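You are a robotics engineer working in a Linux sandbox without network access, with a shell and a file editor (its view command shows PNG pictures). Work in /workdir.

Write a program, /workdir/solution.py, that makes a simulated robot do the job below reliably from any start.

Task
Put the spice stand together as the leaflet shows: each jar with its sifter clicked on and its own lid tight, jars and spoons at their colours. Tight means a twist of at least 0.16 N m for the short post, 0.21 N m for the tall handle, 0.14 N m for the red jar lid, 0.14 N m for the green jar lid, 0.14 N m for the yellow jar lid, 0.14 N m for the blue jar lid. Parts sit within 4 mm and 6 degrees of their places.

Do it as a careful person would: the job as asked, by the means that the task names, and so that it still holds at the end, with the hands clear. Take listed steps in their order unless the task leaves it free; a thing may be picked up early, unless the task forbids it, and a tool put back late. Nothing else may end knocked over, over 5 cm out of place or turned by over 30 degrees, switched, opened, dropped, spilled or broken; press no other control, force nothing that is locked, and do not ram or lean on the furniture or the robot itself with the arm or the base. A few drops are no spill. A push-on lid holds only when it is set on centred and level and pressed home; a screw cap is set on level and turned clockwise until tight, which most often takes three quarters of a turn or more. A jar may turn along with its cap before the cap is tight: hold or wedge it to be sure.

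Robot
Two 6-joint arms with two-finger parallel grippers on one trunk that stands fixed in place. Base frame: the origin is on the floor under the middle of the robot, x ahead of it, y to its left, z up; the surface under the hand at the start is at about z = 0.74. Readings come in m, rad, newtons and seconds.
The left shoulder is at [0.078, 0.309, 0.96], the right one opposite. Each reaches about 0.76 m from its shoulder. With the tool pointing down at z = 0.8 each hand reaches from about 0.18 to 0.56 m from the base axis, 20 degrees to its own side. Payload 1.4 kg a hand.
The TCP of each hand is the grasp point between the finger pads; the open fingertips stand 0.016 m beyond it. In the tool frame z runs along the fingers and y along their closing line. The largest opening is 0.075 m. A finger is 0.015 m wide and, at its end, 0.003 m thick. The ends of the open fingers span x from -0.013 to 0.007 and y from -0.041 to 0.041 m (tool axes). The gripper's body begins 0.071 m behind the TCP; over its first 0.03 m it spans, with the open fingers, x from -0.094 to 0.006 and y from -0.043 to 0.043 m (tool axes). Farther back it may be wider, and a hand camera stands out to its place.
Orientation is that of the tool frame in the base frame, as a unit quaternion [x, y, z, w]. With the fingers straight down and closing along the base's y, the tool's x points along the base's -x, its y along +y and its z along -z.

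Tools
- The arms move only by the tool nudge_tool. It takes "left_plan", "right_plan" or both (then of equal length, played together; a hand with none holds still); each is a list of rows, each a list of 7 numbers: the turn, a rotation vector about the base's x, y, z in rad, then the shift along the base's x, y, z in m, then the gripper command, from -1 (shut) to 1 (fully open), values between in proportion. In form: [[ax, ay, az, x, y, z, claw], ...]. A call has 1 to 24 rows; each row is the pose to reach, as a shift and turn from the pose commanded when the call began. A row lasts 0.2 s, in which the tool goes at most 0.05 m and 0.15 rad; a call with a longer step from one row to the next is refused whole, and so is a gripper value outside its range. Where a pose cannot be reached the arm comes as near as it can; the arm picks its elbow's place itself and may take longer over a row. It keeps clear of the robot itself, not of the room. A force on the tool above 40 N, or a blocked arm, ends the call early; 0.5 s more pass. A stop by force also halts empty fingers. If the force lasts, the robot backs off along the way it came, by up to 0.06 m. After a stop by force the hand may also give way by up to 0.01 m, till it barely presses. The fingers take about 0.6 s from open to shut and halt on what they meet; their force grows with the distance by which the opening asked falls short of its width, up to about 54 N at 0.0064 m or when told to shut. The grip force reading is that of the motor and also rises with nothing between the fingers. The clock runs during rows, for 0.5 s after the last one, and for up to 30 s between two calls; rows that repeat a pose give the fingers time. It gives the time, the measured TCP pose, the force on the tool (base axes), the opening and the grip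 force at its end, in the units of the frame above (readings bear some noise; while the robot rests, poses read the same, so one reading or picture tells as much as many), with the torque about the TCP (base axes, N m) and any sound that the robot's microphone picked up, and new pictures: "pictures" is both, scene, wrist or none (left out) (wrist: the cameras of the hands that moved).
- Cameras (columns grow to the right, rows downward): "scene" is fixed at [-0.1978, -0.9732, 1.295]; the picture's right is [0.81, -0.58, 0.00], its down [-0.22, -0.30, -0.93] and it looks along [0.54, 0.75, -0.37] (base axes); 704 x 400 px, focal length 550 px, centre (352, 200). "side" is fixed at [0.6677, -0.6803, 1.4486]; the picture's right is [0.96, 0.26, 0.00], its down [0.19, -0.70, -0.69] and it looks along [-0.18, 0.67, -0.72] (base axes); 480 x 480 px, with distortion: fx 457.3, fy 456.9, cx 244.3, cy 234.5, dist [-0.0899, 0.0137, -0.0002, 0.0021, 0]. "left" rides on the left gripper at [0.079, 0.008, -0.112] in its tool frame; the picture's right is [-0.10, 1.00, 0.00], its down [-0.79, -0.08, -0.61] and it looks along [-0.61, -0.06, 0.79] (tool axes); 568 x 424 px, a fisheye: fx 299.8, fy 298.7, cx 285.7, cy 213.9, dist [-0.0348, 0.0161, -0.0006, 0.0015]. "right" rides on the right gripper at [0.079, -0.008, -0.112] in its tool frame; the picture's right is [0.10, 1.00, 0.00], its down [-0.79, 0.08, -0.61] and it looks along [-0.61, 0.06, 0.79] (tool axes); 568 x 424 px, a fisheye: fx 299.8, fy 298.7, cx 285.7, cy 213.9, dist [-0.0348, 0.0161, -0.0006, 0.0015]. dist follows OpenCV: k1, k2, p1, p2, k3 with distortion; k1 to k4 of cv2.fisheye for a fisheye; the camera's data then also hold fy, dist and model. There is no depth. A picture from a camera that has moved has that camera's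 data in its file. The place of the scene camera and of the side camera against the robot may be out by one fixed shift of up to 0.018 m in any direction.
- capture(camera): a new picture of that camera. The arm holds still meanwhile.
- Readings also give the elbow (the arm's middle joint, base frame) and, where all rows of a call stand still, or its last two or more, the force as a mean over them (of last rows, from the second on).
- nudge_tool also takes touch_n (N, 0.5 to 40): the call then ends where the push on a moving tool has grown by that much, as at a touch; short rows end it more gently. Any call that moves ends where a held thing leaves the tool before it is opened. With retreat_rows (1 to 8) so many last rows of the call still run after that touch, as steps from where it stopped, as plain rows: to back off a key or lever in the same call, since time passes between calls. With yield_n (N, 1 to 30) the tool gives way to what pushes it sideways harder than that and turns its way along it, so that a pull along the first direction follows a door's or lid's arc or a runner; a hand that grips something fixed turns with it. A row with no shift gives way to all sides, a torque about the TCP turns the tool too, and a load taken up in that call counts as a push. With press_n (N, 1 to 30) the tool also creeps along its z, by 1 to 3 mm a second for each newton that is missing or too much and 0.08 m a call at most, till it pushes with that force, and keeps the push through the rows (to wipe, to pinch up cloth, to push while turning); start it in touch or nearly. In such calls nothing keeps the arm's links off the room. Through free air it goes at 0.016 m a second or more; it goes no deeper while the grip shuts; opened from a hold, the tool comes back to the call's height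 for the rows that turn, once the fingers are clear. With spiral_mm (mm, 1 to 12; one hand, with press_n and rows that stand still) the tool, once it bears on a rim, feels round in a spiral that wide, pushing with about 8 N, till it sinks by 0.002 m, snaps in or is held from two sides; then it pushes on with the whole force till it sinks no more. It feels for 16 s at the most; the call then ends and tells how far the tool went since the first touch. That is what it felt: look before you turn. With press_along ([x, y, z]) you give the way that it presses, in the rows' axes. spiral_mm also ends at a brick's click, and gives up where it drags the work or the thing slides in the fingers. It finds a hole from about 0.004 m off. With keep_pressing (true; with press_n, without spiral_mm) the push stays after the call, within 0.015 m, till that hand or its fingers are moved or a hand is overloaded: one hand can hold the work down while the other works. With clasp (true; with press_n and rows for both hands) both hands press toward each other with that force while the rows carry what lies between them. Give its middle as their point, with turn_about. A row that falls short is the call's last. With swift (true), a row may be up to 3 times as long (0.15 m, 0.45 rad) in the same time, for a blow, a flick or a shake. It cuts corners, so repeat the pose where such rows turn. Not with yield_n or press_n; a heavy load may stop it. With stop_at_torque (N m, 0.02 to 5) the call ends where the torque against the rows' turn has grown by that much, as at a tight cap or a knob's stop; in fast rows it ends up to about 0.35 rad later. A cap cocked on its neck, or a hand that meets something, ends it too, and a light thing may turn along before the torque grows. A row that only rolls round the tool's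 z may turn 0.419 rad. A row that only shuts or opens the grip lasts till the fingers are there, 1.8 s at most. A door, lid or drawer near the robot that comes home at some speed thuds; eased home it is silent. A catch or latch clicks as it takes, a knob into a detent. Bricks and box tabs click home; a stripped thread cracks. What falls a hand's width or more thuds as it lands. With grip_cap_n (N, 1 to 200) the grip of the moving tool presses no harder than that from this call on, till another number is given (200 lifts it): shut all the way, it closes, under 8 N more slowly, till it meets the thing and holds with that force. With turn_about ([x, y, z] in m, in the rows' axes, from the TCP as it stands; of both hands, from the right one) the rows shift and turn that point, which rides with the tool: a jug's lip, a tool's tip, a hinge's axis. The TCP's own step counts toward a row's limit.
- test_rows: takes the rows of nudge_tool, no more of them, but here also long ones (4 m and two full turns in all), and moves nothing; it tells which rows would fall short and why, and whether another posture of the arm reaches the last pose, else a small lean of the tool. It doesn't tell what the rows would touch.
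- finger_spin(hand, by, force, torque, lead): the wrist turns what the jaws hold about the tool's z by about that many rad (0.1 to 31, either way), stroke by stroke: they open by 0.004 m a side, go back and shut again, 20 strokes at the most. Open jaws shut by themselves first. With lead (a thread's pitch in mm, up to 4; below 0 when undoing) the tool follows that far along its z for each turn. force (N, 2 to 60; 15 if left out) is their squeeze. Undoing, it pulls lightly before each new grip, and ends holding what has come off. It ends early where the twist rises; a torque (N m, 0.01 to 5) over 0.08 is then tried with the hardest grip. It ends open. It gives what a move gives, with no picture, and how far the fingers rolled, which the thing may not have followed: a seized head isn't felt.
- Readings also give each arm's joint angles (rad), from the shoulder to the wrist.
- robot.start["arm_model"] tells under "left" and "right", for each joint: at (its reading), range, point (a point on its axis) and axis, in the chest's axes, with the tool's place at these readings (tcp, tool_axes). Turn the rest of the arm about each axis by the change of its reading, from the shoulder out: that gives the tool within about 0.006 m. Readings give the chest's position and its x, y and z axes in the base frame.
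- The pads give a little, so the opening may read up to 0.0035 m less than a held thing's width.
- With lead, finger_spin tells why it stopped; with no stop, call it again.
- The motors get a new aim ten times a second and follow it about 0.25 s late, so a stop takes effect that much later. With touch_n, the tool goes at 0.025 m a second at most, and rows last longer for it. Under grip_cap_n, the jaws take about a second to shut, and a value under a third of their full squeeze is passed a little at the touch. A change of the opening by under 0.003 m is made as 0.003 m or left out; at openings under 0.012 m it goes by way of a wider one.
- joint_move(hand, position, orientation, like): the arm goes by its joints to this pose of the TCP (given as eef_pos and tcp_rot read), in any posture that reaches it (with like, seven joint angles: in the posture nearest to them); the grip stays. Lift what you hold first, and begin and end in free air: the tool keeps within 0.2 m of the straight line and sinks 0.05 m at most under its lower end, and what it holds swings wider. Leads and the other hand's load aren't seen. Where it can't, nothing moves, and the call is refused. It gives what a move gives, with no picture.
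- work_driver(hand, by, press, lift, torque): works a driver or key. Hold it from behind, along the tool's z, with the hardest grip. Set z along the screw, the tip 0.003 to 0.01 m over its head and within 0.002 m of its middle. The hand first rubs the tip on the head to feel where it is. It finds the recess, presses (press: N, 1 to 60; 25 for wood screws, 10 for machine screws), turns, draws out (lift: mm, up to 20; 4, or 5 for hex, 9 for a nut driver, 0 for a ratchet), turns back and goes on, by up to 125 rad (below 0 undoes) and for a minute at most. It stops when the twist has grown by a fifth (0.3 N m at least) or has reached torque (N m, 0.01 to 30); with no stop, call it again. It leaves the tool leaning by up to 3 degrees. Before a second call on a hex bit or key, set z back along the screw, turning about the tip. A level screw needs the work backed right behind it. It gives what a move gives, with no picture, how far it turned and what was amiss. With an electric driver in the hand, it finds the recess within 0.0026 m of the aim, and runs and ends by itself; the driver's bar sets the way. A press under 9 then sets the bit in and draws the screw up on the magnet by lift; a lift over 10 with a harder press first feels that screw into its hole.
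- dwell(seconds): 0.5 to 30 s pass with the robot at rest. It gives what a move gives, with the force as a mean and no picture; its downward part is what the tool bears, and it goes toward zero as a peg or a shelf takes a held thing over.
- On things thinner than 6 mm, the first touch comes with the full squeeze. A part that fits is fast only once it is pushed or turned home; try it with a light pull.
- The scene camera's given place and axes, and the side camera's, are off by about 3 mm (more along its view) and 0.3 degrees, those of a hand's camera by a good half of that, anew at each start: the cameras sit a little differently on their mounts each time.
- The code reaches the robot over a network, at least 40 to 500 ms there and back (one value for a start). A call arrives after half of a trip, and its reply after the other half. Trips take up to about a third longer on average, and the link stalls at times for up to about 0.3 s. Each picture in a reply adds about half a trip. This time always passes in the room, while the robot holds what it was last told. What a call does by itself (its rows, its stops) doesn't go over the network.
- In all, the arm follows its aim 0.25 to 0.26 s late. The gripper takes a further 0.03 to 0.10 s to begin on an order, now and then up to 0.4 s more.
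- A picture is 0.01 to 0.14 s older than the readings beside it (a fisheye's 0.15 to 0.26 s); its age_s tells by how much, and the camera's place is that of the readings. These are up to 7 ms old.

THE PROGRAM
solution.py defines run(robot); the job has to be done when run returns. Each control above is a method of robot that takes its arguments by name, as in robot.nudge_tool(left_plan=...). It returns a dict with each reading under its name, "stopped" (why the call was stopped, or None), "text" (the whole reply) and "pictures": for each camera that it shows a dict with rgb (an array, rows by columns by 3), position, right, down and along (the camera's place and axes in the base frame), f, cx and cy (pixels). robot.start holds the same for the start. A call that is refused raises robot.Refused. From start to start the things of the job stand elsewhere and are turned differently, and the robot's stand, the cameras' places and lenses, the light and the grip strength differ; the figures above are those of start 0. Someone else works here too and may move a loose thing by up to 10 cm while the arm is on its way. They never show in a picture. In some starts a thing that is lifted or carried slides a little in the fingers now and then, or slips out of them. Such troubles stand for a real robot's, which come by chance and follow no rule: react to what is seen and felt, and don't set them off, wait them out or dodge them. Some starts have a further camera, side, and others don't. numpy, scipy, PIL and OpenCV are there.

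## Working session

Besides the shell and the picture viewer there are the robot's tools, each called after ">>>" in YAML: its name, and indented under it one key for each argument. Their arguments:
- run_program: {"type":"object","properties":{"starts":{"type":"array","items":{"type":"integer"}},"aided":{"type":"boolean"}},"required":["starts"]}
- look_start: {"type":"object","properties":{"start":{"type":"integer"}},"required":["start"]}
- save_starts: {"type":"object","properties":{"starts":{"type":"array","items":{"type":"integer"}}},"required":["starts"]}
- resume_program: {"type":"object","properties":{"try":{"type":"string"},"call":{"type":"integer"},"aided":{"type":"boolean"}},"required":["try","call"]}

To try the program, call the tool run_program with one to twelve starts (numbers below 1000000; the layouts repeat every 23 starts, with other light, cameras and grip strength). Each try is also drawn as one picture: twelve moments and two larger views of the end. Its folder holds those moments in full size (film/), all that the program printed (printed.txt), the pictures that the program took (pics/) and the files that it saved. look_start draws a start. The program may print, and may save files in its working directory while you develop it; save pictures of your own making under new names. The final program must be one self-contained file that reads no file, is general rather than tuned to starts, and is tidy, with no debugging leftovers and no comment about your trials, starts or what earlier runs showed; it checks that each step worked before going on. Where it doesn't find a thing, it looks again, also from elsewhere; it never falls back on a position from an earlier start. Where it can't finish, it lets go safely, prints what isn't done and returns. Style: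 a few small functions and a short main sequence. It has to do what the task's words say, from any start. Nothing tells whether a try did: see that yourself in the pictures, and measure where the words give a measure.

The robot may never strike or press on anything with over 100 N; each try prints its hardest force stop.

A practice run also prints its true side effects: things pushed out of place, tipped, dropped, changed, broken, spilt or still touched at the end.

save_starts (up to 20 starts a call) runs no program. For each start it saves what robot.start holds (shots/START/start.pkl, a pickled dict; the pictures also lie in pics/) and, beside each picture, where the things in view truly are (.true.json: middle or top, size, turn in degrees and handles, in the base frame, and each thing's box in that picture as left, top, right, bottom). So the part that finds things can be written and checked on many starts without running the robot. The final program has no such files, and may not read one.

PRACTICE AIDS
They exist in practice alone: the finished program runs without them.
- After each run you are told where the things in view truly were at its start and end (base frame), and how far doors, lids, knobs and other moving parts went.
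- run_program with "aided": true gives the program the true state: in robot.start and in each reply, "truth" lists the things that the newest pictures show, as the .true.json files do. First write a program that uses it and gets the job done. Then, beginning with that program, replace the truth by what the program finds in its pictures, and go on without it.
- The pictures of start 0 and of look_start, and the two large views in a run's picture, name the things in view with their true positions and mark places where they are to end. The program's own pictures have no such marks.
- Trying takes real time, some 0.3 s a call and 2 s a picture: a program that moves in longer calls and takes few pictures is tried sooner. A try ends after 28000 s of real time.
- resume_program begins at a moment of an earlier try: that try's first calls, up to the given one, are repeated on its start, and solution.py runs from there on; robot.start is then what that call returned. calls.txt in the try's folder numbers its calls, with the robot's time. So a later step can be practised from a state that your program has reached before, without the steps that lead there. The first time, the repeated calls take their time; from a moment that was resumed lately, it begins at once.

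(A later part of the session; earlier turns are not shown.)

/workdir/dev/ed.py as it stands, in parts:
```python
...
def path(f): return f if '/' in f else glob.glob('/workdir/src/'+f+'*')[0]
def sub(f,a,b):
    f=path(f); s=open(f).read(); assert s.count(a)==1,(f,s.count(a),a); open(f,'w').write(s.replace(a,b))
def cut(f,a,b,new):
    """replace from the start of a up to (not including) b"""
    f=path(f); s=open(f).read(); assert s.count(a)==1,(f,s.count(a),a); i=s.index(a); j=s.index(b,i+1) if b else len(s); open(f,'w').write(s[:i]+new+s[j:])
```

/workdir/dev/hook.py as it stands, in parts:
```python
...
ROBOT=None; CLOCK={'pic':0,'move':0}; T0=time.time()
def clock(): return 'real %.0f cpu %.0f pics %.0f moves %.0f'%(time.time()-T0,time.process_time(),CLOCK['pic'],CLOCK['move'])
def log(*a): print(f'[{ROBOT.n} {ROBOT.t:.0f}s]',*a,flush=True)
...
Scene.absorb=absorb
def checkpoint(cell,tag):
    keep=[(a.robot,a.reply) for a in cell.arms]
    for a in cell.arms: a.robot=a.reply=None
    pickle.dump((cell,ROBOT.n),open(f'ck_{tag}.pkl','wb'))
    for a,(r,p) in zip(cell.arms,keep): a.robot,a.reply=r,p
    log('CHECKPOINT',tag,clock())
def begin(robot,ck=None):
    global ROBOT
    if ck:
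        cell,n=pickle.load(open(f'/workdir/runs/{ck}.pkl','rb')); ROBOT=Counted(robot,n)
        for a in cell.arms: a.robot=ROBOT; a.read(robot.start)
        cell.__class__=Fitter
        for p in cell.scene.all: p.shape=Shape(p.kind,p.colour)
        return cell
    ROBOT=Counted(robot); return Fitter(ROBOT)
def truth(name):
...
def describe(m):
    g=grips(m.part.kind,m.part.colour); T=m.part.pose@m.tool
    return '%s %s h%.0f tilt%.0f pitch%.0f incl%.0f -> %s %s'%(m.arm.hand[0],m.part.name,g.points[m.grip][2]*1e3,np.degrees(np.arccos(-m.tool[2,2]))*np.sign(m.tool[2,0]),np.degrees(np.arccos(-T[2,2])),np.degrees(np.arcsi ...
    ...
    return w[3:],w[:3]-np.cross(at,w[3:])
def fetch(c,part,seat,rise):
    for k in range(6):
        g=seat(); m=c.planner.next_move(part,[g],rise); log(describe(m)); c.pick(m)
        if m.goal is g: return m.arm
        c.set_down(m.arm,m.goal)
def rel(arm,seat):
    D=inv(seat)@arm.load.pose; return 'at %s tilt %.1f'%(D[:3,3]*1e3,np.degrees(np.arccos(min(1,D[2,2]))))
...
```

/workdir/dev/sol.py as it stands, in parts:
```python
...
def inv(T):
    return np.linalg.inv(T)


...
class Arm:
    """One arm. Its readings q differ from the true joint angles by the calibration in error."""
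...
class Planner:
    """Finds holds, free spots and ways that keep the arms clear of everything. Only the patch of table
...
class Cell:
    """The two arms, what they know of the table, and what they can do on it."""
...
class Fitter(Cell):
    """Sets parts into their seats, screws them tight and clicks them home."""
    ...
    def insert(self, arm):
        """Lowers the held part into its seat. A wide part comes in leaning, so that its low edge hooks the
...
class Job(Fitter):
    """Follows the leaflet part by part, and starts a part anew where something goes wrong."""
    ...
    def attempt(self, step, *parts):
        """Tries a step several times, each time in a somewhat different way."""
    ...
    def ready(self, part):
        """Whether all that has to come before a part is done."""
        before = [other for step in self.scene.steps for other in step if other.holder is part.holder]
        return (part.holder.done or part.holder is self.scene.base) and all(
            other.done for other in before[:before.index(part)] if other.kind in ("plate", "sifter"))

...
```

```bash
cd /workdir && cat src/g_hands.py build.py dev/ed.py dev/sheet.py dev/t_plan.py
```

```text
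# ---------------------------------------------------------------- looking and handling

PARK = (0.24, 0.34, 1.0, 0, 0, 0)       # x, y to the arm's own side, z, heading from outward, pitch, roll
LOOKOUTS = [(0.28, 0.20, 1.00, 0, 0, 0), (0.38, 0.29, 1.02, 0, 0.35, 0.5), (0.48, 0.22, 1.00, 0, 0.55, -0.4),
            (0.48, 0.08, 0.99, 0, 0.5, 0.3), (0.37, 0.03, 0.98, -0.5, 0.35, -0.3), (0.27, 0.06, 0.99, 0, 0.05, 0.9),
            (0.38, 0.16, 0.97, 1.0, 0.35, 0), (0.38, 0.16, 0.97, -0.8, 0.3, -0.6)]
EVIDENCE = {"sifter": 0.5, "post": 0.2, "handle": 0.2}


def lookout(arm, x, y, z, yaw, pitch, roll):
    heading = np.arctan2(y - 0.3, x - 0.06) + yaw
    return tool_pose([x, arm.side * y, z], arm.side * heading, pitch, arm.side * roll)


class Cell:
    """The two arms, what they know of the table, and what they can do on it."""

    def __init__(self, robot):
        self.robot, self.arms = robot, [Arm(robot, hand) for hand in ("left", "right")]
        self.scene = Scene(self.arms)
        self.planner = Planner(self.scene)
        self.core, self.tours, self.stale, self.upset = self.planner.hull, 0, False, False

    def tour(self):
        """Pictures of the table from both hands, each time from somewhat different places."""
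        views = []
        for arm in self.arms:
            for place in LOOKOUTS:
                whim = self.planner.random.uniform(-1, 1, 6) * [0.03, 0.03, 0.01, 0.2, 0.05, 0.3] * (self.tours > 0)
                self.travel(arm, lookout(arm, *(place + whim)))
                views.append(arm.picture())
        self.tours += 1
        return views

    def survey(self):
        """Looks the table over, calibrates the arms and finds the parts."""
        scene, planner = self.scene, self.planner
        for arm in self.arms:
            arm.reset()
        views = self.tour()
        scene.calibrate(views)
        for parts in (scene.all[:10], scene.all[10:18], scene.all[18:]):
            for part in parts:
                self.find(part, views)
            for view in views:
                scene.absorb(view)
            if not scene.known:
                raise Trouble("no part is in sight")
            planner.hull = patch(scene.known)
            self.core = patch([part for part in scene.known if part.round])
        if scene.plate.found:
            planner.taboo.append((scene.plate.middle, 0.12))

    def search(self):
        """Looks the table over again for parts that are missing or have moved."""
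        views, shares = self.tour(), {}
        for view in views:
            for part, share in self.scene.absorb(view).items():
                shares[part] = max(share, shares.get(part, 0))
        self.stale = False
        for part in self.scene.known:
            part.lost = shares.get(part, 1) < 0.5 and not part.seated
        for part in self.scene.all:
            if part.lost:
                self.find(part, views)

    def find(self, part, views):
        """Finds a part in the pictures. A wooden one, which is hard to tell from the table, gets a closer look."""
        scene, wooden = self.scene, part.kind in ("post", "handle")
        area = outside(self.core if wooden else self.planner.hull, GRID).max(-1) < 0.13
        attitudes = (True, False) if wooden and part.parent else (part.long,)
        views, before = list(views), np.zeros(3)
        for _ in range(4):
            evidence, pose = max((scene.find(part, views, area, lying) for lying in attitudes), key=lambda f: f[0])
            scene.put(part, pose, scene.table, sigma(4, 3, 3, 3) if part.kind == "plate" else sigma(0.2, 4, 3, 0.2))
            if not wooden or norm(part.middle - before) < 0.02:
                break
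            before = part.middle
            for arm, tool in self.planner.vantages(part, 3):
                self.travel(arm, tool)
                views.append(arm.picture())
        part.lost = evidence < EVIDENCE.get(part.kind, 0.27)

    def travel(self, arm, pose):
        """Takes a hand to a pose by a free way, with the other arm out of it."""
        for other in self.arms:
            parked = lookout(other, *PARK)
            if other is not arm and stride(other.pose, parked) > 1:
                other.drive(np.repeat(self.planner.way(other, other.reading(parked)), 2, 0)[:-1])
        arm.drive(np.repeat(self.planner.way(arm, arm.reading(pose)), 2, 0)[:-1], 0.6 if arm.load else 0.8)

    def look(self, arm, part):
        """Takes in a picture. Gives the share of this part's edges that are where they should be."""
        if arm.load:
            self.scene.loosen(arm.load, np.r_[np.array([0.2, 1.5, 0.2]) * DEG, 1 * MM, 0.1 * MM, 1 * MM], arm.pose)
        support = self.scene.absorb(arm.picture(), part)
        self.stale |= any(share < 0.25 and seen.parent is self.scene.table for seen, share in support.items())
        return support.get(part, 0)

    def opening(self, arm, part, tool, width):
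        """The widest useful opening that keeps the fingers off the neighbours."""
        others = [other for other in self.scene.known if other is not part]
        q = ik(arm.side, tool @ shift(np.outer([0, -0.02, -0.04], Z)))[0]
        for play in (0.012, 0.008):
            gaps = self.planner.part_gaps(others, *arm_balls(arm.side, q, min(width + 2 * play, OPEN)))
            if gaps.min() > 3 * MM:
                return min(width + 2 * play, OPEN)
        return width + 2 * PLAY

    def reach_for(self, arm, part, tool, width):
        """Brings the open fingers round a part, looking at it on the way. Where the closing line slants,
        the lower finger stays near the part and over the table, and the hand moves in as the fingers close."""
        opening = self.opening(arm, part, part.pose @ tool, width)
        slant = (part.pose @ tool)[2, 1]
        aside = shift(np.clip(3 * slant, -1, 1) * ((opening - width) / 2 - PLAY) * Y)
        arm.opening, seen = opening, 0
        for rise in self.planner.descent(arm, part.pose @ tool @ aside @ shift(-0.06 * Z)):
            self.travel(arm, shift(rise * Z) @ part.pose @ tool @ aside @ shift(-0.06 * Z))
            seen = self.look(arm, part)
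            if self.stale:
                raise Trouble("something has been moved")
        arm.glide(part.pose @ tool @ aside @ shift(-0.02 * Z))
        if max(seen, self.look(arm, part)) < 0.45:
            self.stale = True
            raise Trouble(f"the {part.name} is not where it was")
        pose = part.pose @ tool
        short = pose @ shift(-self.planner.shortfall(arm, pose, width) * Z)
        if abs(slant) < 0.15:
            arm.settle(short, within=1.3 * MM)
            return
        arm.settle(short @ aside @ shift(-0.008 * Z), within=1.3 * MM)
        arm.glide(short @ aside, 0.1)
        self.look(arm, part)
        poses = [*between(short @ aside, short, 2), *between(short, pose, 3)]
        openings = [*np.linspace(opening, width + 2 * PLAY, 3)[1:], *np.linspace(width + 2 * PLAY, width + MM, 4)[1:]]
        arm.send(arm.aims([arm.reading(T) for T in poses], 99), openings)

    def pick(self, move):
        """Takes a part and lifts it."""
        arm, part, scene = move.arm, move.part, self.scene
        ways = grips(part.kind, part.colour)
        width, point = ways.widths[move.grip], ways.points[move.grip]
        self.reach_for(arm, part, move.tool, width)
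        arm.jaws(0, GRIPS[part.kind][3])
        if not -4.5 * MM < arm.gap - width < 3 * MM:
            self.stale = True
            raise Trouble(f"the fingers missed the {part.name}")
        arm.origin, local = part.pose, inv(arm.pose) @ part.pose
        axis, point = local[:3, 2], apply(local, point)
        square = frame(turn(np.cross(axis, unit(axis * [1, 0, 1]))))
        local = shift(point * [1, 0, 1]) @ square @ shift(-point) @ local
        scene.put(part, arm.pose @ local, arm, np.r_[np.array([1, 4, 1]) * DEG, 2 * MM, 0.3 * MM, 2 * MM],
                  arm.pose @ shift(point))
        if not part.round:
            scene.loosen(part, sigma(0, 5, 0, 0), part.pose @ shift(ways.points[move.grip]))
        arm.load, arm.width, part.seated = part, width, False
        arm.glide(shift(0.03 * Z) @ arm.pose, 0.3)
        self.check_load(arm)

    def check_load(self, arm):
        """Measures how a part sits in the fingers, and notices if it has left them."""
        part = arm.load
        if arm.gap > arm.width - 5 * MM:
            if self.look(arm, part) >= 0.5:
                return
            self.scene.loosen(part, np.r_[np.array([2, 12, 2]) * DEG, 5 * MM, 0.5 * MM, 5 * MM], arm.pose)
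            self.look(arm, part)
            return
        arm.load, part.lost, self.stale = None, True, True
        raise Trouble(f"the {part.name} has left the fingers")

    def let_go(self, arm, width):
        """Opens the fingers and draws them back."""
        arm.jaws(min(width + 2 * PLAY, OPEN))
        arm.load, arm.bias = None, arm.bias * 0
        arm.glide(arm.pose @ shift(-0.05 * Z), 0.3)

    def spins(self, arm, goal, rise):
        """The tool poses, in the goal's frame, in which the held part could be brought there, and their costs."""
        part = arm.load
        tools = (SPINS if part.spins(goal) else about(Z, np.arange(-1, 2) * 0.1 * (goal[2, 2] > 0.7))) @ inv(part.local)
        costs = self.planner.rate(arm, part, goal @ tools, np.full(len(tools), arm.width), rise, np.inf)[0]
        return tools, np.minimum(costs, 99)

    def spin_for(self, arm, goal, rise):
        tools, costs = self.spins(arm, goal, rise)
        if costs.min() == 99:
            raise Trouble(f"the {arm.load.name} cannot be put there as it is held")
        return tools[costs.argmin()]

    @staticmethod
    def fitted(arm, tool):
        """The tool pose nearest to this one that puts the held part exactly on the goal's axis."""
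        D = tool @ arm.load.local
        return about(Z, np.arctan2(D[1, 0] - D[0, 1], D[0, 0] + D[1, 1])) @ inv(arm.load.local)

    def set_down(self, arm, goal):
        """Puts the held part on the table."""
        part, scene = arm.load, self.scene
        tool = self.spin_for(arm, goal, 0.03)
        self.travel(arm, shift(0.03 * Z) @ goal @ self.fitted(arm, tool))
        self.check_load(arm)
        goal = shift((scene.table.spot(goal[:3, 3]) @ part.rest(goal[2, 2] < 0.7) - goal)[2, 3] * Z) @ goal
        arm.glide(shift(0.004 * Z) @ goal @ self.fitted(arm, tool), 0.3)
        arm.push([shift(-0.001 * Z) @ goal @ self.fitted(arm, tool)], -2.0 * Z)
        arm.relax()
        scene.put(part, scene.settled(part, part.pose), scene.table, sigma(0.2, 5, 3, 0.2))
        self.let_go(arm, arm.width)
        self.stale |= self.look(arm, part) < 0.45
import glob,sys
text=''.join(open(f).read() for f in sorted(glob.glob('/workdir/src/[a-z]_*.py')))
open('/workdir/dev/sol.py','w').write(text)
if len(sys.argv)>1:
    open('/workdir/solution.py','w').write(text+('' if sys.argv[1]=='final' else '\n\n'+open('/workdir/dev/hook.py').read()+'\n'+open(sys.argv[1]).read()))
import glob
def path(f): return f if '/' in f else glob.glob('/workdir/src/'+f+'*')[0]
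def sub(f,a,b):
    f=path(f); s=open(f).read(); assert s.count(a)==1,(f,s.count(a),a); open(f,'w').write(s.replace(a,b))
def cut(f,a,b,new):
    """replace from the start of a up to (not including) b"""
    f=path(f); s=open(f).read(); assert s.count(a)==1,(f,s.count(a),a); i=s.index(a); j=s.index(b,i+1) if b else len(s); open(f,'w').write(s[:i]+new+s[j:])
import sys,glob,cv2,numpy as np
# sheet.py run first last [cols] [scale]
run,a,b=sys.argv[1],int(sys.argv[2]),int(sys.argv[3]); cols=int(sys.argv[4]) if len(sys.argv)>4 else 3; sc=float(sys.argv[5]) if len(sys.argv)>5 else .6
ims=[cv2.resize(cv2.imread(f),None,fx=sc,fy=sc,interpolation=cv2.INTER_AREA) for f in sorted(glob.glob(f'/workdir/runs/{run}/v/*.jpg')) if a<=int(f[-8:-4])<=b][:16]
ims+=[ims[0]*0]*(-len(ims)%cols)
cv2.imwrite('/workdir/pics/sheet.jpg',np.vstack([np.hstack(ims[i:i+cols]) for i in range(0,len(ims),cols)]))
import sys,time; sys.path[:0]=['/workdir/dev','/workdir']
from sol import *
from tools_truth import things,start
from t_find import short
cv2.setNumThreads(1)
class R:
    def __init__(s,st): s.start=st
Z0=sigma(0,0,0,0)
def truth_job(s,flip=(0,0)):
    job=Job(R(start(s))); sc=job.scene
    th=things(s); base=[t for t in th if 'base' in t['name']][0]
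    for t in th:
        n=short(t['name']); p=[p for p in sc.all if p.name==n and not p.parent][0]; yaw=np.radians(t['yaw']); c=np.array(t['centre'])
        if p.kind=='spoon':
            yaw+=np.pi/2
            if polar(1,yaw)@(c-base['centre'])<0: yaw+=np.pi
        if p.kind=='handle': yaw+=np.pi/2+np.pi*flip[1]
        if p.kind=='post': yaw+=np.pi*flip[0]
        sc.put(p,sc.table.spot(c,yaw)@shift(12*MM*Z*(p.kind=='plate'))@p.rest(p.long),sc.table,Z0)
    d=polar(1,np.radians(base['yaw']+90)); side=np.array([d[1],-d[0],0])
    todo=[(sc.lids[1],(-.12,.25),side),(sc.lids[2],(-.02,.26),side)]+[(p,o,d) for p,o in zip([p for p in sc.sifters if not p.parent],((0,-.13),(.07,-.12),(-.1,-.1)))]
    for p,off,way in todo:
        for k in range(20):
            c=base['centre']+d*off[0]+side*off[1]+way*.005*k
            if min(o.distance(np.array([[c[0],c[1],.745]]))[0] for o in sc.known)>p.radius+.012: break
        sc.put(p,sc.table.spot(c),sc.table,Z0)
    job.planner.hull=patch(sc.known); job.planner.taboo.append((sc.plate.middle,.12)); return job
def describe(m,last):
    g=grips(m.part.kind,m.part.colour); T=m.part.pose@m.tool
    return '%s:%s h%.0f t%.0f p%.0f%s%s'%(m.arm.hand[0],m.part.name,g.points[m.grip][2]*1e3,np.degrees(np.arccos(min(1,-m.tool[2,2])))*np.sign(m.tool[2,0]),np.degrees(np.arccos(min(1,-T[2,2]))),' i%.0f'%np.degrees(np.arcsin(abs(T[2,1]))) if abs(T[2,1])>.15 else '','' if last else '>up' if m.goal[2,2]>.7 else '>ly')
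def simulate(job,part):
    out=[]; sc=job.scene
    for k in range(8):
        try: m,last=job.next_move(part)
        except Trouble: out.append('STUCK:'+part.name); break
        if not last or part.kind in('post','handle','spoon') or (m.part.pose@m.tool)[2,2]>-.8: out.append(describe(m,last))
        if last: break
        sc.put(m.part,m.goal,sc.table,Z0)
    else: out.append('LOOP')
    sc.put(part,part.place@shift(FITS[part.kind].rest*Z*(part.kind!='spoon')),part.holder,Z0); part.seated=True
    if part.kind in THREADS or part.kind=='sifter':
        s=job.planner.stroke(part) if part.kind!='sifter' else job.planner.stroke(part,'press',[0])
        out.append('NOSTROKE' if s.cost==np.inf else '(%s%.0f/%.0f)'%(s.arm.hand[0],np.degrees(s.span),np.degrees(np.arccos(min(1,-s.tool[2,2])))))
    sc.put(part,part.place,part.holder,Z0); part.done=True
    return out
if __name__=='__main__':
    for s in map(int,sys.argv[1:]):
        job=truth_job(s); t0=time.time(); out=[]
        for step in job.scene.steps:
            w=list(step)
            while w: w.sort(key=job.ease); out+=simulate(job,w.pop(0))
            out.append('|')
        print(s,job.scene.base.middle[:2].round(2),*out,'%.0fs'%(time.time()-t0),flush=True)
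```

```bash
cd /workdir && python3 - <<'E'
import sys; sys.path.insert(0,'dev')
from ed import *
sub('dev/hook.py',"cell.__class__=Fitter","cell.__class__=Job")
sub('dev/hook.py',"return Fitter(ROBOT)","return Job(ROBOT)")
cut('dev/hook.py',"def fetch(c,part,seat,rise):","def rel(arm,seat):","")
open('dev/hook.py','a').write('''
_next=Job.next_move
def next_move(self,part):
    m,last=_next(self,part); log('MOVE',describe(m),'last' if last else ''); return m,last
Job.next_move=next_move
_stroke=Planner.stroke
def stroke(self,part,*a):
    s=_stroke(self,part,*a)
    if part.seated: log('STROKE',part.name,s.arm.hand,'span %.0f tilt %.0f cost %.1f'%(np.degrees(s.span),np.degrees(np.arccos(min(1,-s.tool[2,2]))),s.cost))
    return s
Planner.stroke=stroke
_mount=Job.mount
def mount(self,part):
    log('MOUNT',part.name,clock())
    if CHECK: checkpoint(self,'%04d'%ROBOT.n)
    try: _mount(self,part)
    except (Trouble,self.robot.Refused) as e: log('TROUBLE',e); raise
    log('DONE',part.name)
Job.mount=mount
CHECK=True
_jaws=Arm.jaws
def jaws(self,opening,force=None):
    _jaws(self,opening,force)
    if opening==0: log('  grip %.1f F %.0f'%(self.gap*1e3,self.reply[self.hand+'_grasp_force']))
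Arm.jaws=jaws
_search=Cell.search
def search(self):
    log('SEARCH'); _search(self); log('  lost:',[p.name for p in self.scene.all if not p.found])
Cell.search=search
_confirm=Fitter.confirm
def confirm(self,arm,part,height=0):
    try: _confirm(self,arm,part,height)
    finally:
        m=inv(part.seat)@part.local; log('CONFIRM',part.name,m[:3,3]*1e3,'tilt %.1f'%np.degrees(np.arccos(min(1,m[2,2]))))
Fitter.confirm=confirm
def whole(robot,ck=None,stop=99):
    """the job, from a checkpoint on; gives up after so many troubles"""
    job=begin(robot,ck)
    _attempt=Job.attempt
    if not ck: job.attempt(job.survey); log('SURVEY',[p.name for p in job.scene.all if not p.found],clock())
    for step in job.scene.steps:
        waiting=[part for part in step if job.ready(part) and not part.done]
        while waiting:
            waiting.sort(key=job.ease); part=waiting.pop(0)
            job.attempt(job.mount,part)
            if not part.done: log('GAVE UP',part.name); return
    job.attempt(job.park); log('END',clock())
''')
E
sed -i 's/^def checkpoint(cell,tag):/def checkpoint(cell,tag):\n    rb=cell.robot; cell.robot=None/; s/^    log(.CHECKPOINT.,tag,clock())/    cell.robot=rb/' dev/hook.py
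sed -i 's/^        cell.__class__=Job/        cell.__class__=Job; cell.robot=ROBOT/' dev/hook.py
cat > solution.py <<'E'
import sys; sys.path.insert(0,'/workdir/dev')
from hook import *
def run(robot): whole(robot)
E
python3 build.py && python3 -c "
import sys; sys.path.insert(0,'dev'); import hook" && sed -n 40,58p dev/hook.py
```

```text
Scene.absorb=absorb
def checkpoint(cell,tag):
    rb=cell.robot; cell.robot=None
    keep=[(a.robot,a.reply) for a in cell.arms]
    for a in cell.arms: a.robot=a.reply=None
    pickle.dump((cell,ROBOT.n),open(f'ck_{tag}.pkl','wb'))
    for a,(r,p) in zip(cell.arms,keep): a.robot,a.reply=r,p
    cell.robot=rb
def begin(robot,ck=None):
    global ROBOT
    if ck:
        cell,n=pickle.load(open(f'/workdir/runs/{ck}.pkl','rb')); ROBOT=Counted(robot,n)
        for a in cell.arms: a.robot=ROBOT; a.read(robot.start)
        cell.__class__=Job; cell.robot=ROBOT
        for p in cell.scene.all: p.shape=Shape(p.kind,p.colour)
        return cell
    ROBOT=Counted(robot); return Job(ROBOT)
def truth(name):
    return [t for t in (ROBOT.truth or []) if name in t['name']]
```

View /workdir/start0/pics/000_side.png

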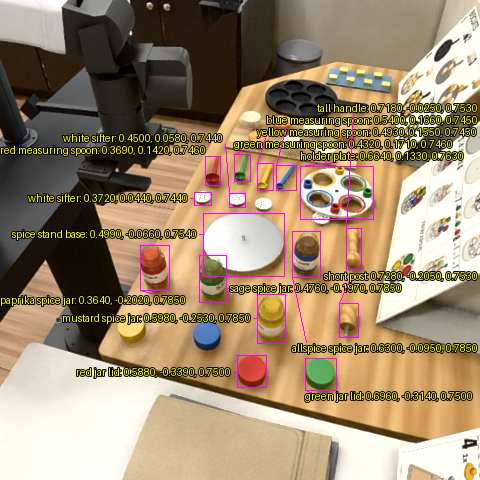

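View /workdir/pics/map.png

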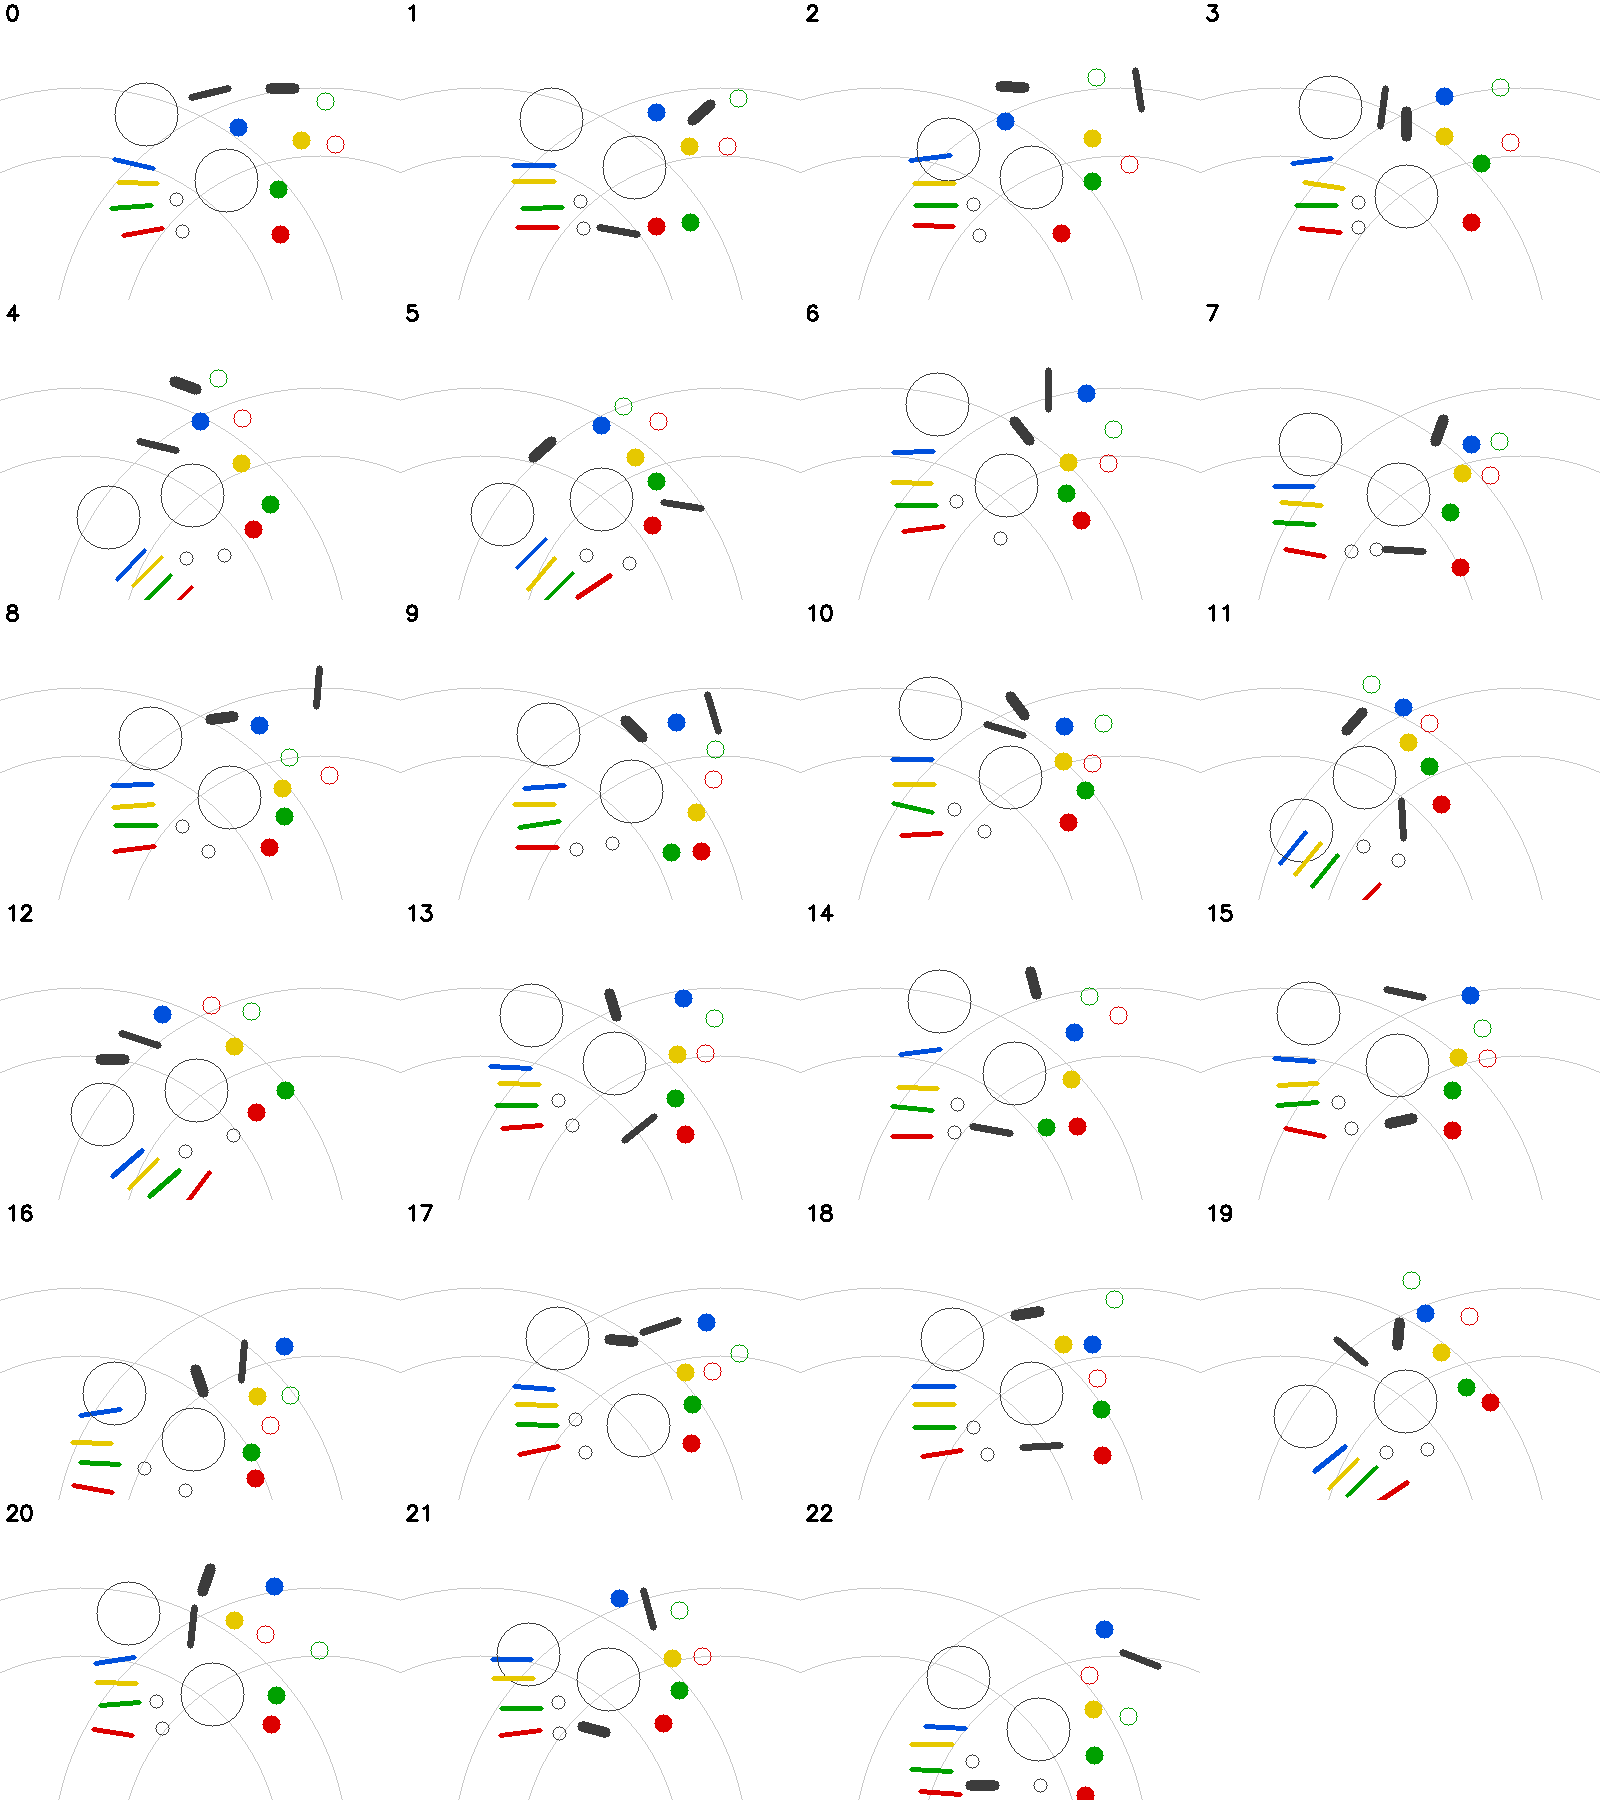

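>>> run_program:
  starts: [16,8,9]

```text
start 16: the program ran to its end; ended at 1567 s after 615 calls; force stops 0; side effects: none; picture: runs/029_start16/film.png
truly, at the start (base frame, m): spice stand base middle [0.352, 0.017, 0.754], turned -90.0 degrees; holder plate middle [0.466, 0.215, 0.763], turned -89.0 degrees; paprika spice jar middle [0.253, -0.139, 0.785], turned 15.0 degrees; red measuring spoon middle [0.227, 0.267, 0.746], turned 170.0 degrees; sage spice jar middle [0.318, -0.128, 0.785], turned -90.0 degrees; green measuring spoon middle [0.291, 0.25, 0.746], turned 176.0 degrees; mustard spice jar middle [0.458, -0.144, 0.785], turned -90.0 degrees; yellow measuring spoon middle [0.343, 0.27, 0.745], turned 178.0 degrees; allspice spice jar middle [0.583, -0.21, 0.785], turned 127.0 degrees; blue measuring spoon middle [0.419, 0.249, 0.745], turned -172.0 degrees; short post middle [0.498, 0.001, 0.753], turned -161.0 degrees; tall handle middle [0.547, -0.107, 0.753], turned -95.0 degrees; white sifter middle [0.225, 0.037, 0.744], turned 134.0 degrees; red jar lid middle [0.385, -0.177, 0.75], turned 104.0 degrees; white sifter middle [0.279, 0.139, 0.744], turned 164.0 degrees; green jar lid middle [0.461, -0.225, 0.75], turned 99.0 degrees
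truly, at the end (base frame, m): spice stand base middle [0.35, 0.018, 0.754], turned -90.0 degrees; holder plate middle [0.466, 0.215, 0.763], turned -89.0 degrees; paprika spice jar middle [0.243, -0.054, 0.785], turned 11.0 degrees; red measuring spoon middle [0.227, 0.267, 0.746], turned 170.0 degrees; sage spice jar middle [0.318, -0.128, 0.785], turned -90.0 degrees; green measuring spoon middle [0.291, 0.25, 0.746], turned 176.0 degrees; mustard spice jar middle [0.458, -0.144, 0.785], turned -90.0 degrees; yellow measuring spoon middle [0.343, 0.27, 0.745], turned 178.0 degrees; allspice spice jar middle [0.583, -0.21, 0.785], turned 127.0 degrees; blue measuring spoon middle [0.419, 0.249, 0.745], turned -172.0 degrees; short post middle [0.35, 0.018, 0.786], turned 34.0 degrees; tall handle middle [0.547, -0.107, 0.753], turned -95.0 degrees; white sifter middle [0.225, 0.037, 0.744], turned 134.0 degrees; red jar lid middle [0.385, -0.177, 0.75], turned 104.0 degrees; white sifter middle [0.279, 0.139, 0.744], turned 164.0 degrees; green jar lid middle [0.461, -0.225, 0.75], turned 99.0 degrees
.2] bias [-3.1 -3.8 -5.3 -0.2  0.   1.1] spare 0.32
[559 1447s]   grip 25.2 F 50
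[560 1448s]   push [-0. -0. -3.] off [ 0.7  0.4 -0.1] rot [ 0.2 -0.1  0.2] F [-3.6, 2.8, 3.2] M [-0.15, -0.15, 0.12]
[561 1452s]   robot: stopped in row 13 (left hand): the held thing left the tool; the commanded pose is now the measured one
[562 1453s]   push [-0. -0. -3.] off [20.4 -1.8 -0.1] rot [ -5.6  -1.1 142.9] F [1.1, 0.2, -0.3] M [0.0, -0.01, -0.03]
[566 1460s]   look post 0.98 moved [-0.5  0.  -0. ] 0.0deg low:
[567 1462s]   settle 1 [-0.   1.   0.4] bias [-2.7 -3.6 -4.6  0.4  0.1  0.7] spare 0.32
[568 1463s]   grip 25.2 F 50
[569 1465s]   push [-0. -0. -3.] off [0.6 0.2 0.2] rot [ 0.1 -0.1 -0. ] F [-3.8, 3.7, 3.4] M [-0.17, -0.17, 0.01]
[570 1469s]   robot: stopped in row 16 (left hand): the held thing left the tool; the commanded pose is now the measured one
[571 1470s]   push [-0. -0. -3.] off [19.8 -7.5  0.5] rot [ -6.   -0.8 128. ] F [1.0, -0.1, -0.3] M [0.02, -0.01, 0.01]
[575 1478s]   look post 0.94 moved [-0.6  0.  -0. ] 0.0deg low:
[581 1485s]   settle 6 [ 0.7  0.5 -0.7] bias [-3.  -5.8 -1.4  1.8 -2.2  1. ] spare 0.32
[582 1487s]   grip 25.2 F 50
[583 1488s]   push [-0. -0. -3.] off [ 0.2  0.6 -0.1] rot [ 0.1 -0.1  0. ] F [-0.7, -0.4, 5.1] M [0.08, -0.08, -0.02]
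[584 1493s]   robot: stopped in row 16 (left hand): the held thing left the tool; the commanded pose is now the measured one
[585 1494s]   push [-0. -0. -3.] off [18.9 -8.2  1. ] rot [ -6.1  -0.3 126.5] F [-0.7, 1.1, 0.2] M [0.0, -0.02, 0.03]
[589 1502s]   look post 1.00 moved [-0.3  0.1  0.1] 0.0deg low:
[591 1504s]   settle 2 [0.9 0.2 1.9] bias [-3.3 -5.4  1.9 -0.5 -1.4  0.5] spare 0.32
[592 1506s]   grip 25.2 F 50
[593 1507s]   push [-0. -0. -3.] off [0.4 0.8 1.4] rot [0.2 0.2 0.2] F [3.2, -2.8, 5.4] M [0.07, 0.02, 0.11]
[595 1519s]   push [-0. -0. -3.] off [ 0.3  0.7 -1.1] rot [-1.3  0.7  2.3] F [2.3, -4.2, 0.6] M [0.06, 0.1, 0.32]
[600 1532s]   look post 0.92 moved [-0.3  0.1  0.1] 0.0deg low:
[606 1540s]   settle 6 [-0.3  1.6 -1. ] bias [-1.3 -3.1 -0.9 -0.3 -0.2 -1.1] spare 0.32
[607 1541s]   grip 25.2 F 49
[608 1542s]   push [-0. -0. -3.] off [ 0.6  1.1 -1.4] rot [ 0.2 -0.1  0.4] F [-1.6, 0.7, 1.3] M [-0.02, -0.01, 0.13]
[610 1554s]   push [-0. -0. -3.] off [ 0.1  0.4 -3.4] rot [-1.2  0.4  2.3] F [4.0, -5.3, 0.9] M [0.13, 0.16, 0.35]
[615 1567s]   look post 0.94 moved [0.  0.  0.2] 0.0deg low:
[615 1567s] TROUBLE the post does not get tight
the post does not get tight
[615 1567s] GAVE UP post

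start 8: the program ran to its end; ended at 565 s after 240 calls; force stops 0; side effects: none; picture: runs/029_start8/film.png
truly, at the start (base frame, m): spice stand base middle [0.455, -0.075, 0.754], turned -90.0 degrees; holder plate middle [0.604, 0.124, 0.763], turned -93.0 degrees; paprika spice jar middle [0.33, -0.174, 0.785], turned 176.0 degrees; red measuring spoon middle [0.327, 0.164, 0.746], turned -172.0 degrees; sage spice jar middle [0.41, -0.212, 0.785], turned 175.0 degrees; green measuring spoon middle [0.387, 0.16, 0.746], turned 180.0 degrees; mustard spice jar middle [0.479, -0.206, 0.785], turned -97.0 degrees; yellow measuring spoon middle [0.435, 0.166, 0.745], turned -177.0 degrees; allspice spice jar middle [0.637, -0.148, 0.785], turned -77.0 degrees; blue measuring spoon middle [0.488, 0.168, 0.745], turned -179.0 degrees; short post middle [0.654, -0.055, 0.753], turned 97.0 degrees; tall handle middle [0.732, -0.295, 0.753], turned -94.0 degrees; white sifter middle [0.322, -0.022, 0.744], turned 119.0 degrees; red jar lid middle [0.512, -0.324, 0.75], turned 80.0 degrees; white sifter middle [0.383, 0.044, 0.744], turned 76.0 degrees; green jar lid middle [0.556, -0.224, 0.75], turned 83.0 degrees
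truly, at the end (base frame, m): spice stand base middle [0.455, -0.075, 0.754], turned -90.0 degrees; holder plate middle [0.604, 0.124, 0.763], turned -93.0 degrees; paprika spice jar middle [0.33, -0.174, 0.785], turned 176.0 degrees; red measuring spoon middle [0.327, 0.164, 0.746], turned -172.0 degrees; sage spice jar middle [0.41, -0.212, 0.785], turned 175.0 degrees; green measuring spoon middle [0.387, 0.16, 0.746], turned 180.0 degrees; mustard spice jar middle [0.627, -0.09, 0.785], turned -93.0 degrees; yellow measuring spoon middle [0.435, 0.166, 0.745], turned -177.0 degrees; allspice spice jar middle [0.637, -0.148, 0.785], turned -77.0 degrees; blue measuring spoon middle [0.488, 0.168, 0.745], turned -179.0 degrees; short post middle [0.672, -0.052, 0.753], turned 10.0 degrees; tall handle middle [0.732, -0.295, 0.753], turned -94.0 degrees; white sifter middle [0.322, -0.022, 0.744], turned 119.0 degrees; red jar lid middle [0.512, -0.324, 0.75], turned 80.0 degrees; white sifter middle [0.383, 0.044, 0.744], turned 76.0 degrees; green jar lid middle [0.556, -0.224, 0.75], turned 83.0 degrees
[36 68s]   find handle 0.38 [0.734, -0.289] axis 4 16
[44 105s]   find handle 0.25 [0.67, -0.109] axis 173 19
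[53 132s]   find handle 0.19 [0.738, -0.269] axis -31 22
[62 159s]   find handle 0.28 [0.734, -0.291] axis 2 25
[71 186s]   find post 0.31 [0.655, -0.05] axis 99 16
[79 215s]   find post 0.22 [0.653, -0.051] axis 96 19
[79 215s] SURVEY [] real 163 cpu 26 pics 35 moves 97
[79 215s] MOUNT post real 163 cpu 26 pics 35 moves 97
[79 215s] MOVE l post h51 tilt53 pitch46 incl30 -> up [0.46, -0.07] last
[82 230s]   look post 0.15 moved [-0.2  0.1 -0.1] 0.0deg low: sifter 0.42
[82 230s] TROUBLE something has been moved
something has been moved
[84 232s] MOUNT post real 174 cpu 27 pics 37 moves 106
[84 232s] SEARCH
[117 296s]   lost: []
[117 296s] MOVE l post h51 tilt53 pitch46 incl30 -> up [0.46, -0.07] last
[120 307s]   look post 0.19 moved [-0.1  0.  -0.1] 0.0deg low: sifter 0.45
[120 307s] TROUBLE something has been moved
something has been moved
[122 309s] MOUNT post real 229 cpu 30 pics 57 moves 137
[122 309s] SEARCH
[156 380s]   lost: []
[156 380s] MOVE l post h51 tilt53 pitch46 incl30 -> up [0.46, -0.07] last
[159 392s]   look post 0.25 moved [-0.   0.  -0.1] 0.0deg low: sifter 0.45
[159 392s] TROUBLE something has been moved
something has been moved
[161 394s] MOUNT post real 293 cpu 33 pics 78 moves 177
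[161 394s] SEARCH
[196 466s]   lost: []
[196 466s] MOVE l post h51 tilt53 pitch46 incl30 -> up [0.46, -0.07] last
[199 482s]   look post 0.23 moved [-0.   0.  -0.1] 0.0deg low: sifter 0.39
[199 482s] TROUBLE something has been moved
something has been moved
[201 484s] MOUNT post real 371 cpu 41 pics 101 moves 224
[201 484s] SEARCH
[235 552s]   lost: []
[235 552s] MOVE l post h51 tilt53 pitch46 incl30 -> up [0.46, -0.07] last
[238 562s]   look post 0.26 moved [-0.  0. -0.] 0.0deg low: sifter 0.45
[240 565s]   look post 0.22 moved [-0.  -0.1  0. ] 0.0deg low: sifter 0.48 blue jar 0.14
[240 565s] TROUBLE something has been moved
something has been moved
[240 565s] GAVE UP post

start 9: the program ran to its end; ended at 1335 s after 770 calls; force stops 0; side effects: none; picture: runs/029_start9/film.png
truly, at the start (base frame, m): spice stand base middle [0.472, -0.079, 0.754], turned 87.0 degrees; holder plate middle [0.615, 0.13, 0.763], turned -90.0 degrees; paprika spice jar middle [0.321, -0.254, 0.785], turned -111.0 degrees; red measuring spoon middle [0.33, 0.157, 0.746], turned -180.0 degrees; sage spice jar middle [0.319, -0.179, 0.785], turned -107.0 degrees; green measuring spoon middle [0.389, 0.151, 0.746], turned -172.0 degrees; mustard spice jar middle [0.42, -0.241, 0.785], turned -57.0 degrees; yellow measuring spoon middle [0.438, 0.163, 0.745], turned 180.0 degrees; allspice spice jar middle [0.643, -0.191, 0.785], turned -51.0 degrees; blue measuring spoon middle [0.483, 0.139, 0.745], turned -176.0 degrees; short post middle [0.627, -0.086, 0.753], turned 45.0 degrees; tall handle middle [0.668, -0.283, 0.753], turned -73.0 degrees; white sifter middle [0.34, -0.032, 0.744], turned -11.0 degrees; red jar lid middle [0.502, -0.284, 0.75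], turned 102.0 degrees; white sifter middle [0.326, 0.059, 0.744], turned 102.0 degrees; green jar lid middle [0.577, -0.288, 0.75], turned 149.0 degrees
truly, at the end (base frame, m): spice stand base middle [0.471, -0.079, 0.754], turned 87.0 degrees; holder plate middle [0.615, 0.13, 0.763], turned -90.0 degrees; paprika spice jar middle [0.321, -0.254, 0.785], turned -111.0 degrees; red measuring spoon middle [0.33, 0.157, 0.746], turned -180.0 degrees; sage spice jar middle [0.319, -0.179, 0.785], turned -107.0 degrees; green measuring spoon middle [0.389, 0.151, 0.746], turned -172.0 degrees; mustard spice jar middle [0.42, -0.241, 0.785], turned -57.0 degrees; yellow measuring spoon middle [0.438, 0.163, 0.745], turned 180.0 degrees; allspice spice jar middle [0.643, -0.191, 0.785], turned -51.0 degrees; blue measuring spoon middle [0.483, 0.139, 0.745], turned -176.0 degrees; short post middle [0.471, -0.079, 0.786], turned 38.0 degrees; tall handle middle [0.668, -0.283, 0.753], turned -73.0 degrees; white sifter middle [0.34, -0.032, 0.744], turned -11.0 degrees; red jar lid middle [0.502, -0.284, 0.75], turned 102.0 degrees; white sifter middle [0.326, 0.059, 0.744], turned 102.0 degrees; green jar lid middle [0.577, -0.288, 0.75], turned 149.0 degrees
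ost 0.93 moved [-0.1 -0.  -0.1] 0.1deg low: sifter 0.43
[719 1226s]   settle 1 [0.8 0.  1. ] bias [ 0.8 -0.   0.7  2.3  0.1 -0.6] spare 0.40
[720 1228s]   grip 25.4 F 54
[721 1229s]   push [-0. -0. -3.] off [0.5 0.5 0.6] rot [-0.  0.  0.] F [4.0, 2.9, 2.4] M [-0.06, 0.08, 0.0]
[723 1238s]   push [-0. -0. -3.] off [-0.2  0.6 -0. ] rot [0.5 0.1 0.3] F [-2.7, -2.0, 3.4] M [-0.12, 0.27, 0.09]
[728 1250s]   look post 0.94 moved [-0.   0.1  0.1] 0.1deg low: sifter 0.43
[729 1251s]   settle 1 [-1.3 -0.   0.2] bias [ 0.3  0.5 -0.3  2.2  0.3 -0.5] spare 0.40
[730 1253s]   grip 25.4 F 54
[731 1254s]   push [-0. -0. -3.] off [-0.1  0.8 -0.1] rot [ 0.1 -0.  -0.1] F [6.7, 3.0, 3.8] M [0.01, -0.02, 0.02]
[733 1262s]   push [-0. -0. -3.] off [ 0.8 -0.2 -0.5] rot [0.4 0.1 0.1] F [0.0, -1.1, 4.7] M [0.02, 0.0, 0.06]
[738 1273s]   look post 0.93 moved [-0.  -0.1 -0.1] 0.0deg low: sifter 0.40
[739 1275s]   settle 1 [0.3 0.9 0.5] bias [1.1 0.4 0.5 0.1 1.5 0.4] spare 0.40
[740 1276s]   grip 25.4 F 54
[741 1277s]   push [-0. -0. -3.] off [0.3 0.6 0.3] rot [ 0.  -0.   0.1] F [5.7, 3.3, 2.5] M [-0.14, 0.06, -0.09]
[743 1284s]   robot: stopped in row 4 (right hand): the torque grew by the amount asked; the commanded pose is now the measured one
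[744 1285s]   push [-0. -0. -3.] off [-0.4 -0.1  0. ] rot [ 0.3  0.9 71.2] F [-1.1, -0.6, -0.5] M [0.08, -0.05, -0.03]
[748 1293s]   look post 0.93 moved [-0.   0.1  0.1] 0.1deg low:
[752 1298s]   settle 4 [-0.3  0.6  1.8] bias [-1.3 -2.6  5.7 -2.1 -0.9 -1.4] spare 0.40
[753 1299s]   grip 25.4 F 54
[754 1301s]   push [-0. -0. -3.] off [ 0.1 -0.2  0.6] rot [0.  0.  0.2] F [5.3, 3.8, 4.1] M [-0.24, 0.26, 0.11]
[756 1311s]   push [-0. -0. -3.] off [ 0.5 -1.   0.3] rot [0.1 0.3 1.7] F [-5.7, -2.7, 3.9] M [0.04, -0.1, 0.32]
[761 1322s]   look post 0.91 moved [-0.   0.   0.1] 0.0deg low: sifter 0.43
[762 1324s]   settle 1 [-0.3  0.2 -0. ] bias [-0.7 -2.9  5.3 -1.7  0.9 -2.4] spare 0.40
[763 1325s]   grip 25.4 F 54
[764 1326s]   push [-0. -0. -3.] off [-0.2  0.6 -0.9] rot [ 0.1 -0.   0.3] F [1.0, 0.6, 3.1] M [-0.01, 0.11, 0.07]
[765 1329s]   robot: stopped in row 5 (right hand): the torque grew by the amount asked; the commanded pose is now the measured one
[766 1330s]   push [-0. -0. -3.] off [ 0.1  0.  -1.3] rot [ -1.    1.6 164.3] F [0.1, 0.6, 0.4] M [-0.17, 0.39, 0.06]
[770 1335s]   look post 0.91 moved [-0.1  0.1 -0.1] 0.1deg low: sifter 0.36
[770 1335s] TROUBLE the post does not get tight
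the post does not get tight
[770 1335s] GAVE UP post
```

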